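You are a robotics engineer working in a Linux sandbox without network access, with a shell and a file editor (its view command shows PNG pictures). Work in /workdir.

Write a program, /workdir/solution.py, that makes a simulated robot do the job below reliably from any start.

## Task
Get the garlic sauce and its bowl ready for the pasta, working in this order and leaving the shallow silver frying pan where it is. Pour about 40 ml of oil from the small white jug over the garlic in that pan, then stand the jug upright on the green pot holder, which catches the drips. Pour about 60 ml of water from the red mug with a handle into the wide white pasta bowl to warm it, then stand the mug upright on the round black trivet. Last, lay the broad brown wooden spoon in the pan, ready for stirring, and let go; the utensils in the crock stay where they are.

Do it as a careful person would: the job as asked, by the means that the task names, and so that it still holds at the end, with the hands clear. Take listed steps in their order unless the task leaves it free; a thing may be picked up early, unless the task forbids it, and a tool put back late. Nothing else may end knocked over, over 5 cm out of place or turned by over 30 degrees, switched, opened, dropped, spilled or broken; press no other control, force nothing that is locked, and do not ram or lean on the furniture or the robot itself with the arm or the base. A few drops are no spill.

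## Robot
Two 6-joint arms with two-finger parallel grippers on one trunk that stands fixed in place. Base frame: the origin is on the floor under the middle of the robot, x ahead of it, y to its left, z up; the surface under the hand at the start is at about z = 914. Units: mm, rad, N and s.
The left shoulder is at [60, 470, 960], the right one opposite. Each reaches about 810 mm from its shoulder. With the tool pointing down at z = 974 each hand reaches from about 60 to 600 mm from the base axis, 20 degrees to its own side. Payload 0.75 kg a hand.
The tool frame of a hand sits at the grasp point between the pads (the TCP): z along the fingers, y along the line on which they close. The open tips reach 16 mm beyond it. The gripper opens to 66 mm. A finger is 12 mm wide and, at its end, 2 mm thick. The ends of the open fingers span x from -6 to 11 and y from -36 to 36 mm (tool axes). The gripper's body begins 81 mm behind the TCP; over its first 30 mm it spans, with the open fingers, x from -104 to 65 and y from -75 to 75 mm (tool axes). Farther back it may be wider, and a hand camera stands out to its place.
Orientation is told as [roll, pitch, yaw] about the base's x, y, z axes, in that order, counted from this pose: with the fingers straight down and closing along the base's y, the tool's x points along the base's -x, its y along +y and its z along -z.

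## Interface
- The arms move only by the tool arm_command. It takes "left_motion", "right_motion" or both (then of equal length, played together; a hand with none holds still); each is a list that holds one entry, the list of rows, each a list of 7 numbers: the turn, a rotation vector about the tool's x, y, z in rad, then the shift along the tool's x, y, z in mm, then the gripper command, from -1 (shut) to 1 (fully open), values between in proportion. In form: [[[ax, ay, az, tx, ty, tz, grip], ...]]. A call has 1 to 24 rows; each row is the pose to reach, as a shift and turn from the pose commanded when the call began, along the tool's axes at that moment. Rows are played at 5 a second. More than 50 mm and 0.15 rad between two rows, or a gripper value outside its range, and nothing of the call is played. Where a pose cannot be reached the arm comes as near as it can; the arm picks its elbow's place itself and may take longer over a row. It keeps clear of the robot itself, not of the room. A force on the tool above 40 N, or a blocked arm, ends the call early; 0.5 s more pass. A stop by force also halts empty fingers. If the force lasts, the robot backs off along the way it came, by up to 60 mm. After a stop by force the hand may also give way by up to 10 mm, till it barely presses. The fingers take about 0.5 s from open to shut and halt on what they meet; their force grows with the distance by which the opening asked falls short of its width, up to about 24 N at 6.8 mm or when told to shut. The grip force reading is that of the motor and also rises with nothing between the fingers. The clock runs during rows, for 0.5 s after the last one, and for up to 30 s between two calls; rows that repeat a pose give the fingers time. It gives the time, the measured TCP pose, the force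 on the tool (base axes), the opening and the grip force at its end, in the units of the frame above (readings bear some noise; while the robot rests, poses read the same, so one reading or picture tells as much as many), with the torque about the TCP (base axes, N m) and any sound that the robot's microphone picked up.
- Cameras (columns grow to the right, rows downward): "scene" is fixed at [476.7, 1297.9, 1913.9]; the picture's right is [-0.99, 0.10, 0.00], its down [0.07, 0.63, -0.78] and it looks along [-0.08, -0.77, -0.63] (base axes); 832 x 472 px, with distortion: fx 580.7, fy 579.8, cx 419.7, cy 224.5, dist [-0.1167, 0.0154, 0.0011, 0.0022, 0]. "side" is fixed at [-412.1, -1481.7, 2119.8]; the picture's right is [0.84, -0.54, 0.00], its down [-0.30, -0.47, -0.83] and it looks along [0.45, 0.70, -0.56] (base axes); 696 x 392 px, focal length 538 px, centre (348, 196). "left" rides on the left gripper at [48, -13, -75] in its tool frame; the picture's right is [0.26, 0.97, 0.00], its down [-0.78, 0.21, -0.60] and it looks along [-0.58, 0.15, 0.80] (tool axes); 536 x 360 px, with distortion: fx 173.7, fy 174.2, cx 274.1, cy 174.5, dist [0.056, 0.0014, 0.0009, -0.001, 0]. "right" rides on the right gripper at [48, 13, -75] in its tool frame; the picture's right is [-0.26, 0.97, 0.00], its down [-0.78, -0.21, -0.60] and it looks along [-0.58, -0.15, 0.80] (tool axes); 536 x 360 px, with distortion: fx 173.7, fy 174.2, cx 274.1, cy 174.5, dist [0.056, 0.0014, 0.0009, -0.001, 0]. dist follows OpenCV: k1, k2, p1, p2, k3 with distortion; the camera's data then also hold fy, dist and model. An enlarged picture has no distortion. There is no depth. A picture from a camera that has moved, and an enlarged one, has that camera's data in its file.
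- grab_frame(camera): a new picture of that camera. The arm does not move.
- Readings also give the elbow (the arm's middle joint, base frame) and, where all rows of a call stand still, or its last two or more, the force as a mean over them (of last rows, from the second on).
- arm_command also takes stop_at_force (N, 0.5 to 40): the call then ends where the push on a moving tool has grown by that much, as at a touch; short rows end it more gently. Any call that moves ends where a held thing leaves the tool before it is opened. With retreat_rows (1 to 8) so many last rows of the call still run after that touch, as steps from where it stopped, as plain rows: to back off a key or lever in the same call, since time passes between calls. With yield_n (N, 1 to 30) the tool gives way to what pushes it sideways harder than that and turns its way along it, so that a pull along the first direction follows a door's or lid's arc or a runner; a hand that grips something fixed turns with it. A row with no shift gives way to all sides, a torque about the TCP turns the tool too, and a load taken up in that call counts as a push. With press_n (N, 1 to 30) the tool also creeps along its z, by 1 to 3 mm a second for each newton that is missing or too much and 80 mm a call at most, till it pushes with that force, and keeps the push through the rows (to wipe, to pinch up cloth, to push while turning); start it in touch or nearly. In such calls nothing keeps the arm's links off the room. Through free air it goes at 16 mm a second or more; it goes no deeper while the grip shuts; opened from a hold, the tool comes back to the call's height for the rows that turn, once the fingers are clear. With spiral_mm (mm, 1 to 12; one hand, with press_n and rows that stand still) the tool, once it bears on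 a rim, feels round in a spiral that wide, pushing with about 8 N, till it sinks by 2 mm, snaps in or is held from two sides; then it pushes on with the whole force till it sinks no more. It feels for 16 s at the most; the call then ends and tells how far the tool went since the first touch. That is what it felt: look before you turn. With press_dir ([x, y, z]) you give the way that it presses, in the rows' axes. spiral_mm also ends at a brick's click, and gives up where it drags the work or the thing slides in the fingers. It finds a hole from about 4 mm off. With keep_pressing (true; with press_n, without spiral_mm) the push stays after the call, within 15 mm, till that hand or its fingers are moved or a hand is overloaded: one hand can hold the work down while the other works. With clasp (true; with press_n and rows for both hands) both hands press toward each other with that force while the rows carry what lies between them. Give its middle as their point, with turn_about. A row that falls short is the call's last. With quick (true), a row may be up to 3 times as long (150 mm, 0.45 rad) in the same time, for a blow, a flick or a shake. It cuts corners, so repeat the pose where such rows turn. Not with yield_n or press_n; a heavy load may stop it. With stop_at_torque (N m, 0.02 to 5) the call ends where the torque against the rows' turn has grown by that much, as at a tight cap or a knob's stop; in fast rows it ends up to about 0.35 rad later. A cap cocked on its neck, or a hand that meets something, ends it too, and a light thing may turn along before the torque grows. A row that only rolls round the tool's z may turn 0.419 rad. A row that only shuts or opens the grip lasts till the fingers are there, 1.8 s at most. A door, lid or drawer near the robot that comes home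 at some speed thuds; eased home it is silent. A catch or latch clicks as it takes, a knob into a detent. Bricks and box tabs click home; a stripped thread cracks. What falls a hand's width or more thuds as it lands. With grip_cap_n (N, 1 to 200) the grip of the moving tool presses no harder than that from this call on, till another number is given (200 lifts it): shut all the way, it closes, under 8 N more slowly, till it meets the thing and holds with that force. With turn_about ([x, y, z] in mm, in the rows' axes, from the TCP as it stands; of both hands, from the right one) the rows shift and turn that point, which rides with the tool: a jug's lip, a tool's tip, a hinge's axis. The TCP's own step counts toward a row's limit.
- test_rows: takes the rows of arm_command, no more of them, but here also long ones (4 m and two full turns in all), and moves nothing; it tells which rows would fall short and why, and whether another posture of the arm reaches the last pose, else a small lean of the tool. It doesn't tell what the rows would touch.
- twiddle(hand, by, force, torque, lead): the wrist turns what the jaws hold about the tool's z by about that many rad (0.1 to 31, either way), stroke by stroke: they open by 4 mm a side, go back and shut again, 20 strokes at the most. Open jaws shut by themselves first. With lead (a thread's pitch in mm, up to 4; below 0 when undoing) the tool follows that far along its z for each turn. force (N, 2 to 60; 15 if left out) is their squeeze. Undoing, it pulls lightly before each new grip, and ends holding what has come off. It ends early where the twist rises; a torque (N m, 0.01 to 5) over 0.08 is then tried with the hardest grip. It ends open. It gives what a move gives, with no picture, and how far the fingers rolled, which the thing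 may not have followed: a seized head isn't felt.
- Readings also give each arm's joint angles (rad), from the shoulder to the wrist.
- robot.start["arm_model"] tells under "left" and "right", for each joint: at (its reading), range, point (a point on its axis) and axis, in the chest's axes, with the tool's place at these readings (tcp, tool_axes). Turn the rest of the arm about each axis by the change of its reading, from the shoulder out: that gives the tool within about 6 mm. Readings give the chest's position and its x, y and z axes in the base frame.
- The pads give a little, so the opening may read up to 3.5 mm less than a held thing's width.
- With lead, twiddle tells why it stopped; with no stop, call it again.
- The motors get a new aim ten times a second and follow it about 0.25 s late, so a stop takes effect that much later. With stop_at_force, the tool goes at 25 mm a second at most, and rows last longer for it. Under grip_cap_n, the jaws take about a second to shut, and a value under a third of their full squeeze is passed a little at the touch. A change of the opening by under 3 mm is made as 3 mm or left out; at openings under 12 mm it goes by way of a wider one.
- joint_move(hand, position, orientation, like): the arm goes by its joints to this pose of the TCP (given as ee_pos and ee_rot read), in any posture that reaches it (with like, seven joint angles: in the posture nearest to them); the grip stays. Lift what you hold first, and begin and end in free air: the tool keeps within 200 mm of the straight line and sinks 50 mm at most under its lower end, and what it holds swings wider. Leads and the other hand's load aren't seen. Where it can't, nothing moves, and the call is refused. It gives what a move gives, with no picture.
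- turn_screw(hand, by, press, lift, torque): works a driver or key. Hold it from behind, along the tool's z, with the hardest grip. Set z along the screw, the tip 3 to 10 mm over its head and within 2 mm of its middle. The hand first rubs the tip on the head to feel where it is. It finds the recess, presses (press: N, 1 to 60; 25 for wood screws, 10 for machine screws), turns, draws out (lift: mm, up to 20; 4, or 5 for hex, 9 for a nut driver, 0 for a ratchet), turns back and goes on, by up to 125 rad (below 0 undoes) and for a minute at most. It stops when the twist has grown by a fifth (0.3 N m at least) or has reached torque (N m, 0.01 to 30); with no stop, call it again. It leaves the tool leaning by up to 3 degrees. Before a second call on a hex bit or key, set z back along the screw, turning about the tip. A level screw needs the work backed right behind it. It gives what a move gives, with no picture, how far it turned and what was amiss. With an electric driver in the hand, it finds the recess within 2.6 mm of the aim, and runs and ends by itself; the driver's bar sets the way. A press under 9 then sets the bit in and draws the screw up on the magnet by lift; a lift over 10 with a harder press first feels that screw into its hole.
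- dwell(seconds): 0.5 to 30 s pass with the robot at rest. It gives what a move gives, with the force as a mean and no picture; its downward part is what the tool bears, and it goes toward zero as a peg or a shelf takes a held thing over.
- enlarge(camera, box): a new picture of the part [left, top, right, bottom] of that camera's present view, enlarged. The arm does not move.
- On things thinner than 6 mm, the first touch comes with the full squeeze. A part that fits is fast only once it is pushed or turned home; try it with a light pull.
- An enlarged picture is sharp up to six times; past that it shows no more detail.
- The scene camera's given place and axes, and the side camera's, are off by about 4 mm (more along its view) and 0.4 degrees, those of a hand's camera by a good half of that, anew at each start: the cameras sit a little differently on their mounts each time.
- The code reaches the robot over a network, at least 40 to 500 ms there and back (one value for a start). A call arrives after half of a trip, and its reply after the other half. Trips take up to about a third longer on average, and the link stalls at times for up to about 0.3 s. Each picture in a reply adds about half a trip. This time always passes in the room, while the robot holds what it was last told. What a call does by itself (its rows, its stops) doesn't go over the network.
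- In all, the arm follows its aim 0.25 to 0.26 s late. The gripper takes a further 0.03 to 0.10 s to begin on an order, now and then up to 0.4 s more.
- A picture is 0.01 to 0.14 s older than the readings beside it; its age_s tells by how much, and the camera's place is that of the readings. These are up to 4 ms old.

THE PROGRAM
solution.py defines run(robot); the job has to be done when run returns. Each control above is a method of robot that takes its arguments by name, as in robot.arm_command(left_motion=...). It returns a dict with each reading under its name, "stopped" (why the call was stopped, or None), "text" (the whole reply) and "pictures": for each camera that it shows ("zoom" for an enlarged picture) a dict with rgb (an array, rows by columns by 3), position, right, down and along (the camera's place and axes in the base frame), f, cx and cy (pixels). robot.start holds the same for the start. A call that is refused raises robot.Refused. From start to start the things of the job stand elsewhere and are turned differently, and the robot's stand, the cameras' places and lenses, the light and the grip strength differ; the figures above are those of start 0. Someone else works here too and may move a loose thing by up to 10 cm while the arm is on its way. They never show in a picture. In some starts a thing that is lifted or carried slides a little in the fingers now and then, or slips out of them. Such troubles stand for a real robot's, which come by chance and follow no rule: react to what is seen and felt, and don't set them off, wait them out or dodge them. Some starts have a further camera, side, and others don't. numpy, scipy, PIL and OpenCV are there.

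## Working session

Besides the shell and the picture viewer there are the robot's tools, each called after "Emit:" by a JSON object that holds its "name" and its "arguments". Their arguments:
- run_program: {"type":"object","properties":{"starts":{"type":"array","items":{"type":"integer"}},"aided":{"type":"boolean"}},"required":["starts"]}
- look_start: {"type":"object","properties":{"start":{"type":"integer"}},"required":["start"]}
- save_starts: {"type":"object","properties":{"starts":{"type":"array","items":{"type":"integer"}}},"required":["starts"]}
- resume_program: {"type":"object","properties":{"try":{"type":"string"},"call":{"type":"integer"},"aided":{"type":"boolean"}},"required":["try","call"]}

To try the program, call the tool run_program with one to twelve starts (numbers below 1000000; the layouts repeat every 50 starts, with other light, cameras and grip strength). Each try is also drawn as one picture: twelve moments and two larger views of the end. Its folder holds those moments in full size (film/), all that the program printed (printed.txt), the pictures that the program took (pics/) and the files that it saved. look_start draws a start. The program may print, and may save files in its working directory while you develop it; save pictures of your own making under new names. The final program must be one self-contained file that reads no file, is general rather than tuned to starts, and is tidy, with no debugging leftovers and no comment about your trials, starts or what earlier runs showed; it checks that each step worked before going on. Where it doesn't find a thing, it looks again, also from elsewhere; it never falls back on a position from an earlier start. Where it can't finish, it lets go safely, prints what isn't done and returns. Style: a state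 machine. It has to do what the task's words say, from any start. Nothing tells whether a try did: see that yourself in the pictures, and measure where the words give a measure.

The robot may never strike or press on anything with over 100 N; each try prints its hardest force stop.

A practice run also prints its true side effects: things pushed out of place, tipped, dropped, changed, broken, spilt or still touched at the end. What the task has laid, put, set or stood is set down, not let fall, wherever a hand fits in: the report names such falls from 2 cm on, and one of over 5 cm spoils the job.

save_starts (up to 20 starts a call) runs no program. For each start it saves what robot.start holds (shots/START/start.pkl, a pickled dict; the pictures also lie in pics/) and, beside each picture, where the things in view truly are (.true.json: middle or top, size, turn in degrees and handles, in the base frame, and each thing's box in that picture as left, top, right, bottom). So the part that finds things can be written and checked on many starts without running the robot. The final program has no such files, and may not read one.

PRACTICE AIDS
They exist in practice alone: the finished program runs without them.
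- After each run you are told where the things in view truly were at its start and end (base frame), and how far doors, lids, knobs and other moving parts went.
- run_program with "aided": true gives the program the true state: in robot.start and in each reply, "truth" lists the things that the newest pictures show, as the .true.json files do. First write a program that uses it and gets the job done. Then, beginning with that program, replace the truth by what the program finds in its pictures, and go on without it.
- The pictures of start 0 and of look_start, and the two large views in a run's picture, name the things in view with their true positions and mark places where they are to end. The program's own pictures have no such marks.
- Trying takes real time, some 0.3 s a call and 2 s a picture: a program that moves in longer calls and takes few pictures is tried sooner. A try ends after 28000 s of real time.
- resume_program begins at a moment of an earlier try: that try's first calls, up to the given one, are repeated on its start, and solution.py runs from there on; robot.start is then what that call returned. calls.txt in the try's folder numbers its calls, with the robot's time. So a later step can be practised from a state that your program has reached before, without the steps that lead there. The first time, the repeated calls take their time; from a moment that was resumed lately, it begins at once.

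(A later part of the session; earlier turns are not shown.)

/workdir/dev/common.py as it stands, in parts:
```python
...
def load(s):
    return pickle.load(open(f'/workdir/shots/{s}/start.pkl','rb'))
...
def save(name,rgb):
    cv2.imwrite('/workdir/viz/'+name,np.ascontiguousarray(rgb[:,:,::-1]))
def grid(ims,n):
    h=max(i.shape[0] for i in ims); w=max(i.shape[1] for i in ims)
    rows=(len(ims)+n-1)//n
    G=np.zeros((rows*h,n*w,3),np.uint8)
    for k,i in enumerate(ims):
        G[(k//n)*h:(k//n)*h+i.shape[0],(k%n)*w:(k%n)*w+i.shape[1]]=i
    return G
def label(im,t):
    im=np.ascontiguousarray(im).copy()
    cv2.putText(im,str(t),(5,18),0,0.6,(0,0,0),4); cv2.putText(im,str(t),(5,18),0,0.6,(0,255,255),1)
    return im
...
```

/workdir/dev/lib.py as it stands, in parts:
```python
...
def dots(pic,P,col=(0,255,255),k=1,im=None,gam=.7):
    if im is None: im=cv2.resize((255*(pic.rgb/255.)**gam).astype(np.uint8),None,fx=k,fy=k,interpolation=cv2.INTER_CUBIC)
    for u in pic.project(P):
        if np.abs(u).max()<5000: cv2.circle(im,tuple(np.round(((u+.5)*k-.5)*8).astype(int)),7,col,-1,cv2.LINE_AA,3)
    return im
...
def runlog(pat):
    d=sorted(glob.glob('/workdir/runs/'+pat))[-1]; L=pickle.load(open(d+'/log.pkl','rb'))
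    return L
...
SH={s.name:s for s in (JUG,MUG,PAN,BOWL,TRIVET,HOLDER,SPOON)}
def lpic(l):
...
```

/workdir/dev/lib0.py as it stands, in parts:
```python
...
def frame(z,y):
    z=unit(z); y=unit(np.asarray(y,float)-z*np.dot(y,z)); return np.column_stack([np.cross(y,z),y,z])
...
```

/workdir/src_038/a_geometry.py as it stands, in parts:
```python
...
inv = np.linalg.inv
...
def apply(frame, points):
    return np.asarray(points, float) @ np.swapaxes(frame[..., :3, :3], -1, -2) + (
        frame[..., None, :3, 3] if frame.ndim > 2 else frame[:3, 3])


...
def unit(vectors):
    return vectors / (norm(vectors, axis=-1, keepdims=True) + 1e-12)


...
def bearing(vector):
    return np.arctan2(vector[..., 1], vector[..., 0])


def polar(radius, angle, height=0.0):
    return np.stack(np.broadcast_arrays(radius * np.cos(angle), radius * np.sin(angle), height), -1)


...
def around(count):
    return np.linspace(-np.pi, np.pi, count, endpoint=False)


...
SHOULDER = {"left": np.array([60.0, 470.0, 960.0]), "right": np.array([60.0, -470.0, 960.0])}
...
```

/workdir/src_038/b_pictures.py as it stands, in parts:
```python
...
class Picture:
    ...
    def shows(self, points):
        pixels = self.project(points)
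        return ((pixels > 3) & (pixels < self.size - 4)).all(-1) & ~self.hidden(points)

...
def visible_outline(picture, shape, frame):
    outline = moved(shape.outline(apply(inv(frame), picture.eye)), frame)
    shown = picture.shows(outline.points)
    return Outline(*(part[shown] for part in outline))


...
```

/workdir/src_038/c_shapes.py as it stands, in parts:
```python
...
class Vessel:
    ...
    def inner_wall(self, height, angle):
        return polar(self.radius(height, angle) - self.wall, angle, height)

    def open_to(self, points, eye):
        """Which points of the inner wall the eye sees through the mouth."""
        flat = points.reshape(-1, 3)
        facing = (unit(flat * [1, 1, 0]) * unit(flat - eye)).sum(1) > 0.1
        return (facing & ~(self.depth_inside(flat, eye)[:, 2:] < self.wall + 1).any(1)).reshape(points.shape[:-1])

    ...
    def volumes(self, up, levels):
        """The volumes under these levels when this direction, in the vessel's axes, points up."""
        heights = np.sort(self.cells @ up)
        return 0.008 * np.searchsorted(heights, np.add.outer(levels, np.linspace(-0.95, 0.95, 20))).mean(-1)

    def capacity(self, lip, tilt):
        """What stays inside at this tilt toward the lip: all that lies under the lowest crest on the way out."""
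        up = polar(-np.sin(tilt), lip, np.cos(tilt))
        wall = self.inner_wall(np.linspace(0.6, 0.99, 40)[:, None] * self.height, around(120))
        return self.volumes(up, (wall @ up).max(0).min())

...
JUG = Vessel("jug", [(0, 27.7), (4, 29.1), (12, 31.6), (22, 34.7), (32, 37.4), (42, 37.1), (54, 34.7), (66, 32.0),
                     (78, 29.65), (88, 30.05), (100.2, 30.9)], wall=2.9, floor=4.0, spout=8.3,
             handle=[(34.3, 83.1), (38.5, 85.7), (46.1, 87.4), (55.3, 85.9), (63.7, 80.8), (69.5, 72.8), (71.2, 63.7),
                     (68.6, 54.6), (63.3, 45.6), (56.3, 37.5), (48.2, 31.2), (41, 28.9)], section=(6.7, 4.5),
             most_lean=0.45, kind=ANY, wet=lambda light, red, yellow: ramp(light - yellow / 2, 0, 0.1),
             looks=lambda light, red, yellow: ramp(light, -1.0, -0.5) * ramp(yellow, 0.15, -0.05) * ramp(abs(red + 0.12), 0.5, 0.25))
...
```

View /workdir/runs/040_start5/film.png

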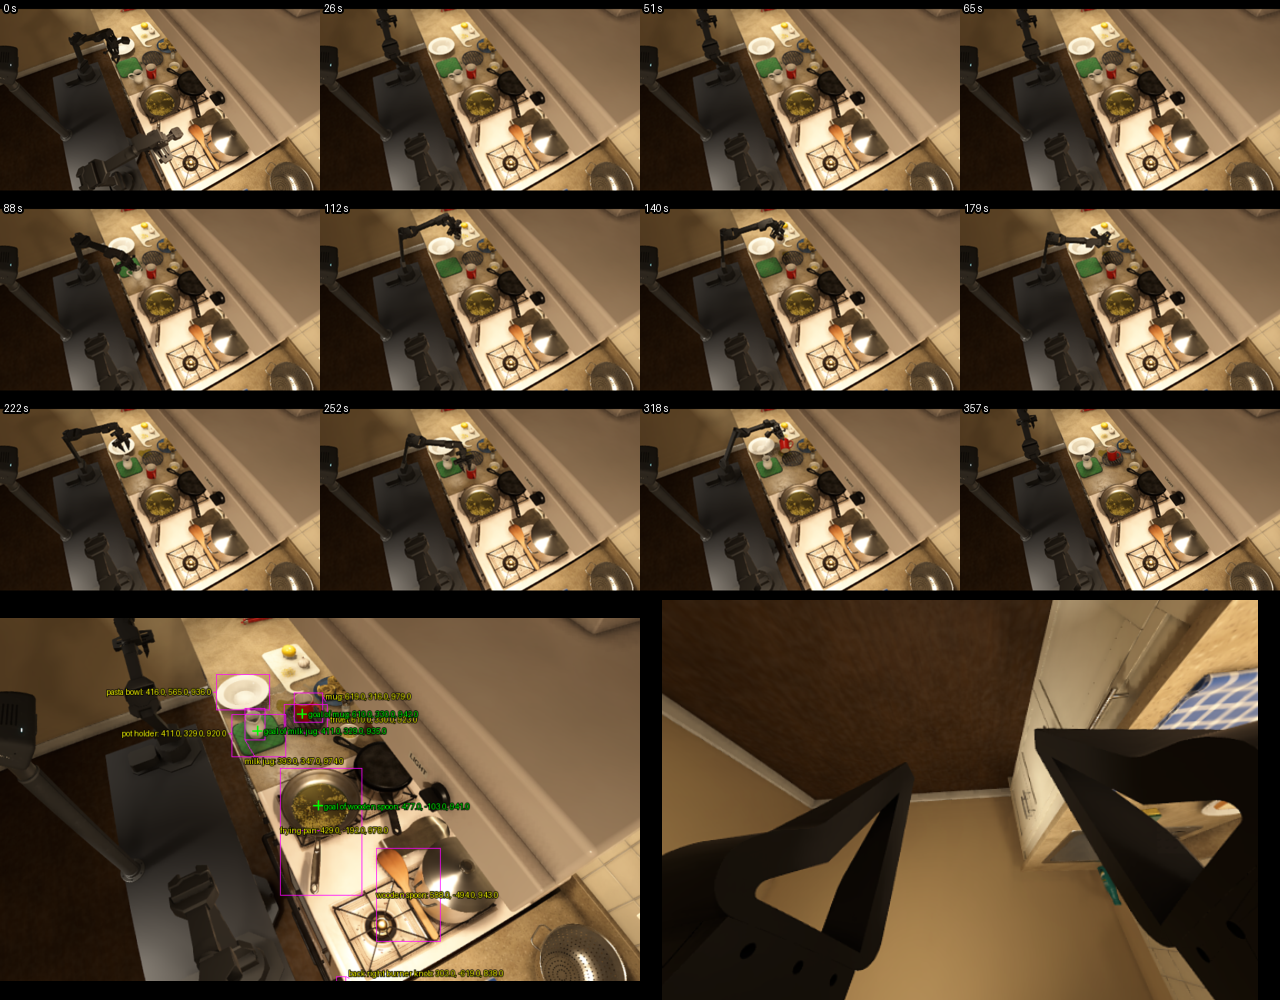

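```bash
cd /workdir/dev; export OMP_NUM_THREADS=1; grep -h -e 'in hand' ../runs/040_start5/notes.txt | head -24 | cut -c1-4,18-140; cat > gz.py <<'E'
from lib import *
def level_pts(v,frame,vol):
    wall=v.inner_wall(np.arange(v.floor+2,v.height-4,0.2)[:,None],around(60)); up=frame[2,:3]
    V=v.volumes(up,(wall@up).ravel()).reshape(wall.shape[:2]); k=abs(V-vol).argmin(0); ok=abs(V-vol).min(0)<1
    return wall[k,np.arange(60)][ok]
def gsheet(run,idx,vols,n=3,w=440,gam=.6):
    L=runlog(run) if isinstance(run,str) else run; ims=[]
    for i,vol in zip(idx,vols):
        l=L[i]; p=lpic(l); v=SH[l['shape']]; k=w/max(p.size); F=l['frame']
        im=cv2.resize((255*(p.rgb/max(np.percentile(p.rgb,99),1)).clip(0,1)**gam).astype(np.uint8),None,fx=k,fy=k,interpolation=cv2.INTER_AREA)
        im=dots(p,visible_outline(p,v,F).points[::2],k=k,im=im)
        if np.isfinite(vol):
            q=level_pts(v,F,vol); q=q[v.open_to(q,apply(inv(F),p.eye))]; im=dots(p,apply(F,q),(255,0,255),k=k,im=im)
        ims.append(label(im,'%d %s'%(i,vol)))
    save('a.png',grid(ims,n))
if __name__=='__main__': gsheet(sys.argv[1],eval(sys.argv[2]),eval(sys.argv[3]))
E
python3 gz.py 040_start5 "[23,25,27,33,35,37,53,55,57]" "[121,126.5,127.5,87,90,87,81.5,82,85.5]"
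```

```text
 27 support 0.44 [-0.85  0.56 -1.28] tip [ 12.89 -23.18  80.68] tilt 1.1 gap 7.8 #19
 28 support 0.42 [-0.15 -0.19  0.18] tip [ 12.67 -23.2   80.5 ] tilt 0.7 gap 7.6 #20
 32 support 0.42 [ 0.27 -0.07 -0.03] tip [ 12.9  -23.08  80.46] tilt 0.9 gap 7.6 #21
 33 support 0.41 [0.53 0.89 0.04] tip [ 12.55 -22.77  80.42] tilt 16.5 gap 7.6 #22
 34 support 0.37 [-1.18 -0.29 -0.12] tip [ 10.76 -24.24  83.26] tilt 34.6 gap 7.6 #24
 35 support 0.40 [-0.21 -0.05  0.31] tip [ 10.69 -24.39  84.09] tilt 51.0 gap 7.6 #26
 36 support 0.39 [2.05 1.26 0.81] tip [ 12.35 -23.31  81.65] tilt 55.6 gap 7.3 #28
 37 support 0.39 [-0.78  0.25  0.21] tip [ 12.18 -23.12  81.12] tilt 63.0 gap 7.3 #29
 38 support 0.40 [-0.12  0.22  0.23] tip [ 12.35 -23.22  81.45] tilt 65.3 gap 7.3 #30
 40 support 0.35 [-0.86 -1.5  -0.53] tip [ 13.23 -23.51  81.47] tilt 59.6 gap 7.3 #31
 41 support 0.35 [0.5  1.32 0.54] tip [ 12.51 -23.2   81.27] tilt 49.7 gap 7.3 #32
 42 support 0.37 [-0.    0.36  0.28] tip [ 12.34 -23.06  80.9 ] tilt 33.7 gap 7.3 #34
 43 support 0.41 [-0.08 -0.01  0.1 ] tip [ 12.62 -23.13  80.88] tilt 17.3 gap 7.0 #36
 44 support 0.39 [-0.33 -0.14  0.27] tip [ 12.67 -23.33  81.34] tilt 58.0 gap 7.0 #38
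 45 support 0.39 [-0.01  0.31  0.1 ] tip [ 12.5  -23.3   81.17] tilt 63.6 gap 7.0 #39
 46 support 0.40 [0.03 0.48 0.31] tip [ 12.34 -23.35  81.31] tilt 65.6 gap 7.0 #40
 48 support 0.39 [-0.13 -0.28 -0.28] tip [ 12.53 -23.14  81.12] tilt 58.0 gap 6.7 #41
 49 support 0.32 [-2.72 -0.13 -3.93] tip [ 15.18 -22.08  82.42] tilt 52.0 gap 5.3 #42
 50 support 0.33 [-0.65  0.34 -0.02] tip [ 15.19 -21.65  82.63] tilt 33.7 gap 5.3 #44
 51 support 0.37 [-4.61  7.4   3.15] tip [ 15.32 -21.92  84.14] tilt 13.8 gap 5.3 #46
 52 support 0.31 [ 5.63 -6.77  6.04] tip [ 12.89 -24.    80.77] tilt 61.9 gap 5.3 #48
 53 support 0.34 [-1.58  1.25  0.72] tip [ 13.1  -24.31  81.33] tilt 68.5 gap 5.3 #49
 54 support 0.37 [0.23 2.54 0.99] tip [ 12.75 -24.26  82.12] tilt 68.8 gap 5.3 #50
 56 support 0.37 [ 0.46  0.62 -0.16] tip [ 12.8  -24.38  82.02] tilt 56.9 gap 5.3 #51
```

View /workdir/viz/a.png

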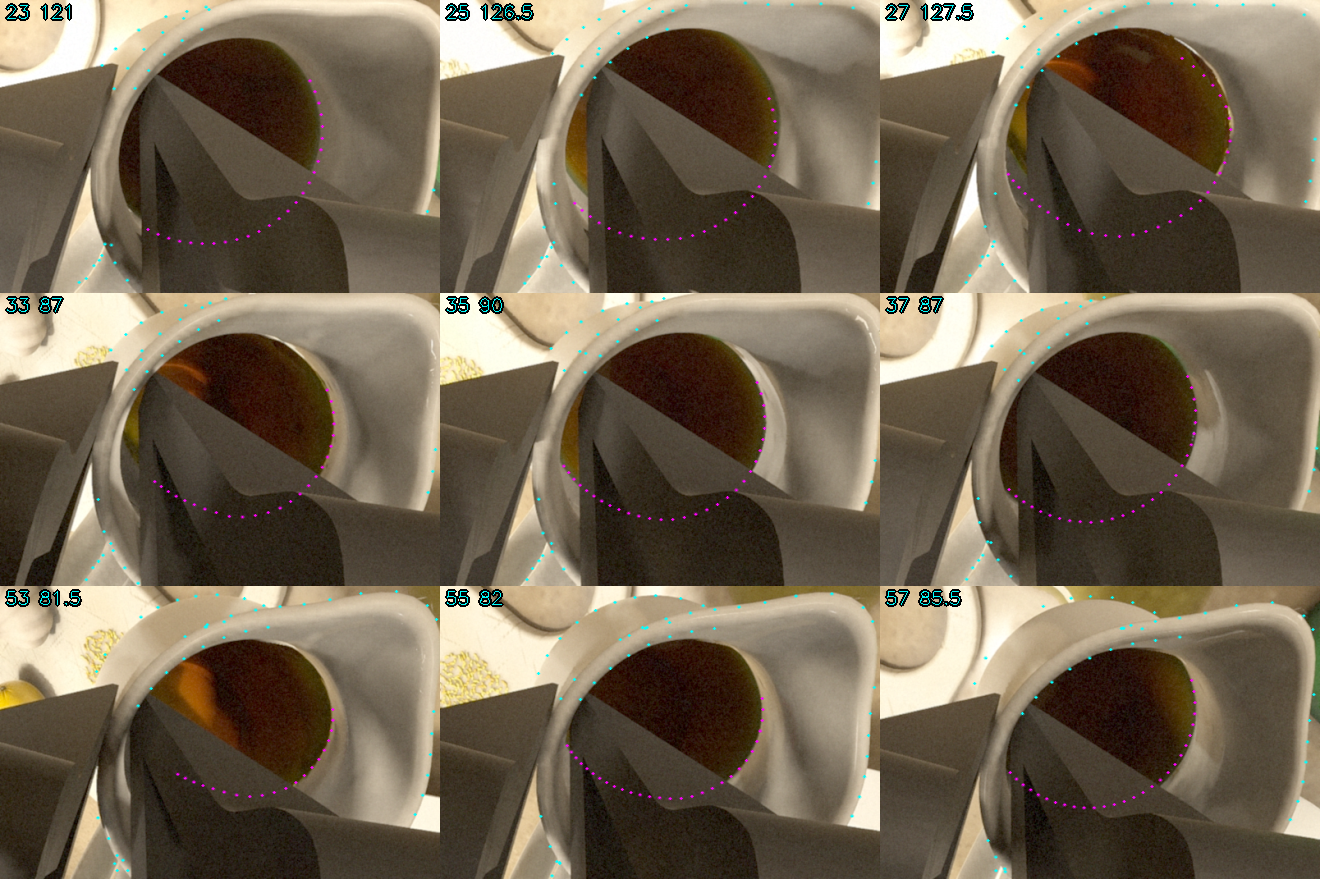

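```bash
cd /workdir/dev; export OMP_NUM_THREADS=1; cat > t48.py <<'E'
from lib import *
def desc(G):
    y=G[:3,1]*np.sign(G[:3,1]@(G[:3,3]*[1,1,0])); r=unit(y*[1,1,0]); t=np.cross(Z,r)
    return np.array([np.degrees(np.arctan2(G[:3,2]@t,-G[2,2])),np.degrees(y[2]),G[:3,3]@t,apply(G,7*Z)[2]]),np.sign(G[:3,0]@t),np.degrees(bearing(G[:3,3]))
for d in sorted(glob.glob('/workdir/runs/%s/log.pkl'%sys.argv[1])):
    try: L=pickle.load(open(d,'rb'))
    except Exception: continue
    seq=[]
    for i,l in enumerate(L+[dict(shape='jug',camera='left',note='look',end=1)]):
        if not isinstance(l,dict) or l.get('shape') not in('mug','jug') or l['camera'] not in SHOULDER: continue
        c=l['camera']
        if l['note']=='in hand': seq.append((*desc(inv(l['frame'])@l['pose']@inv(l['mount'][c])),l['read'][c+'_finger_gap'],l['shape']))
        elif l['note']=='look' and seq:
            A=np.array([s[0] for s in seq])
            if len(A)>5: print(d[14:25],seq[0][4],'n %2d flip %2d az %4.0f'%(len(A),seq[0][1],seq[0][2]),A[0].round(0),'end',(A[-2:].mean(0)-A[0]).round(0),'range',np.ptp(A,axis=0).round(0),'gap',seq[0][3],seq[-1][3])
            seq=[]
E
python3 t48.py '0[234]*'
```

```text
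021_start1/ jug n 14 flip  1 az   50 [-10.   2.  -5.  72.] end [-4.  5.  3.  3.] range [6. 6. 3. 4.] gap 4.2 4.2
021_start1/ mug n 14 flip  1 az  -69 [-9. -5. -3. 81.] end [-0.  3. -0.  7.] range [1. 4. 1. 8.] gap 3.7 3.5
027_start9/ jug n 18 flip -1 az  -59 [-26.   1.   1.  83.] end [-4.  6. -3. -1.] range [4. 8. 7. 4.] gap 6.1 3.4
027_start9/ mug n 16 flip  1 az  114 [-18.   1.  -3.  76.] end [ 5. -1. -0.  2.] range [5. 2. 1. 2.] gap 4.2 3.8
028_start14 jug n 15 flip  1 az   48 [-8.  5. -5. 78.] end [ 1. -5.  0.  4.] range [2. 5. 1. 5.] gap 4.0 3.9
028_start14 mug n 15 flip -1 az   69 [-25.  -3.   5.  80.] end [ 9. -2.  1.  4.] range [9. 3. 2. 5.] gap 5.6 4.3
028_start9/ jug n 15 flip -1 az  -49 [ 8.  7.  4. 74.] end [ 0. -0.  0. -0.] range [1. 1. 1. 2.] gap 4.2 4.2
029_start1/ jug n 20 flip  1 az  -56 [-8.  6. -3. 79.] end [ 3. -1. -0.  0.] range [6. 2. 1. 1.] gap 4.5 4.2
029_start13 jug n 15 flip  1 az   55 [-8.  6.  0. 77.] end [-1. -0. -0. -0.] range [1. 1. 0. 1.] gap 4.2 4.2
029_start21 jug n 15 flip  1 az   50 [-9.  7. -2. 75.] end [-6.  0. -0.  1.] range [6. 1. 1. 3.] gap 4.5 4.0
029_start8/ jug n 10 flip  1 az  -56 [ 0.  8. -3. 72.] end [-5. -0.  1.  1.] range [6. 2. 1. 3.] gap 4.3 4.2
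039_start3/ jug n 26 flip  1 az  -55 [-9.  4. -4. 80.] end [ 1. -0. -0. -0.] range [1. 1. 1. 2.] gap 4.6 4.6
039_start3/ mug n 25 flip -1 az  -67 [-24.   2.   4.  80.] end [4. 2. 1. 7.] range [5. 5. 2. 8.] gap 6.2 5.8
040_start5/ jug n 30 flip -1 az  -55 [-25.   2.   2.  81.] end [12.  0.  3.  1.] range [13.  4.  6.  4.] gap 7.8 5.0
040_start5/ mug n 23 flip  1 az  -94 [25.  0. -2. 76.] end [-4. -0. -1.  3.] range [5. 2. 1. 4.] gap 6.7 5.6
040_start9/ jug n 23 flip -1 az   51 [-25.   5.   1.  82.] end [ 9. -2.  3. -0.] range [10.  2.  3.  3.] gap 8.4 5.7
040_start9/ mug n 23 flip  1 az   58 [-17.   0.  -2.  77.] end [ 4. -2. -1.  2.] range [5. 3. 1. 2.] gap 4.9 4.2
```

```bash
cd /workdir/dev; export OMP_NUM_THREADS=1; cat > t49.py <<'E'
from lib import *
v=JUG; lip=np.radians(-153)
def held(t,h):
    up=polar(-np.sin(t),lip,np.cos(t)); return v.volumes(up,v.inner_wall(h,lip)@up)
print('tilt cap',[50,55,60,65,70,75,80,85])
for t in np.arange(.6,1.5,.1): print('%.1f %4.0f'%(t,v.capacity(lip,t)),np.array([held(t,h) for h in (50,55,60,65,70,75,80,85)]).round())
L=runlog('039*'); l=L[30]; p=lpic(l); F=l['frame']; eye=apply(inv(F),p.eye); print(eye)
for h in range(30,96,8):
    a=lip+np.linspace(-1,1,5); q=v.inner_wall(h+0*a,a); n=unit(np.cross(v.inner_wall(h+1+0*a,a)-q,v.inner_wall(h+0*a,a+.01)-q))
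    print(h,np.degrees(np.arcsin((n*unit(eye-q)).sum(1))).round(),v.open_to(q,eye)&p.shows(apply(F,q)))
E
python3 t49.py
```

```text
tilt cap [50, 55, 60, 65, 70, 75, 80, 85]
0.6  222 [ 71.  90. 108. 127. 146. 164. 180. 193.]
0.7  207 [ 57.  75.  93. 112. 131. 149. 165. 179.]
0.8  187 [ 44.  60.  77.  95. 114. 132. 148. 161.]
0.9  162 [ 33.  47.  61.  78.  95. 113. 128. 141.]
1.0  133 [ 25.  35.  48.  61.  77.  93. 106. 118.]
1.1  101 [17. 26. 36. 47. 59. 73. 84. 93.]
1.2   73 [11. 18. 25. 34. 44. 55. 63. 70.]
1.3   50 [ 7. 11. 17. 23. 31. 39. 45. 49.]
1.4   30 [ 3.  6. 10. 14. 19. 25. 29. 31.]
[ 44.91  28.98 153.44]
30 [31. 39. 43. 41. 35.] [ True  True  True False False]
38 [23. 31. 35. 33. 27.] [ True  True False False False]
46 [16. 24. 27. 26. 19.] [ True  True False False False]
54 [16. 25. 28. 27. 20.] [ True  True False False False]
62 [16. 25. 29. 28. 20.] [ True False False False False]
70 [16. 25. 30. 28. 20.] [ True False False False False]
78 [30. 42. 47. 44. 35.] [ True False False False False]
86 [34. 63. 56. 50. 40.] [False False False False False]
94 [34. 68. 61. 54. 43.] [False False False False False]
```

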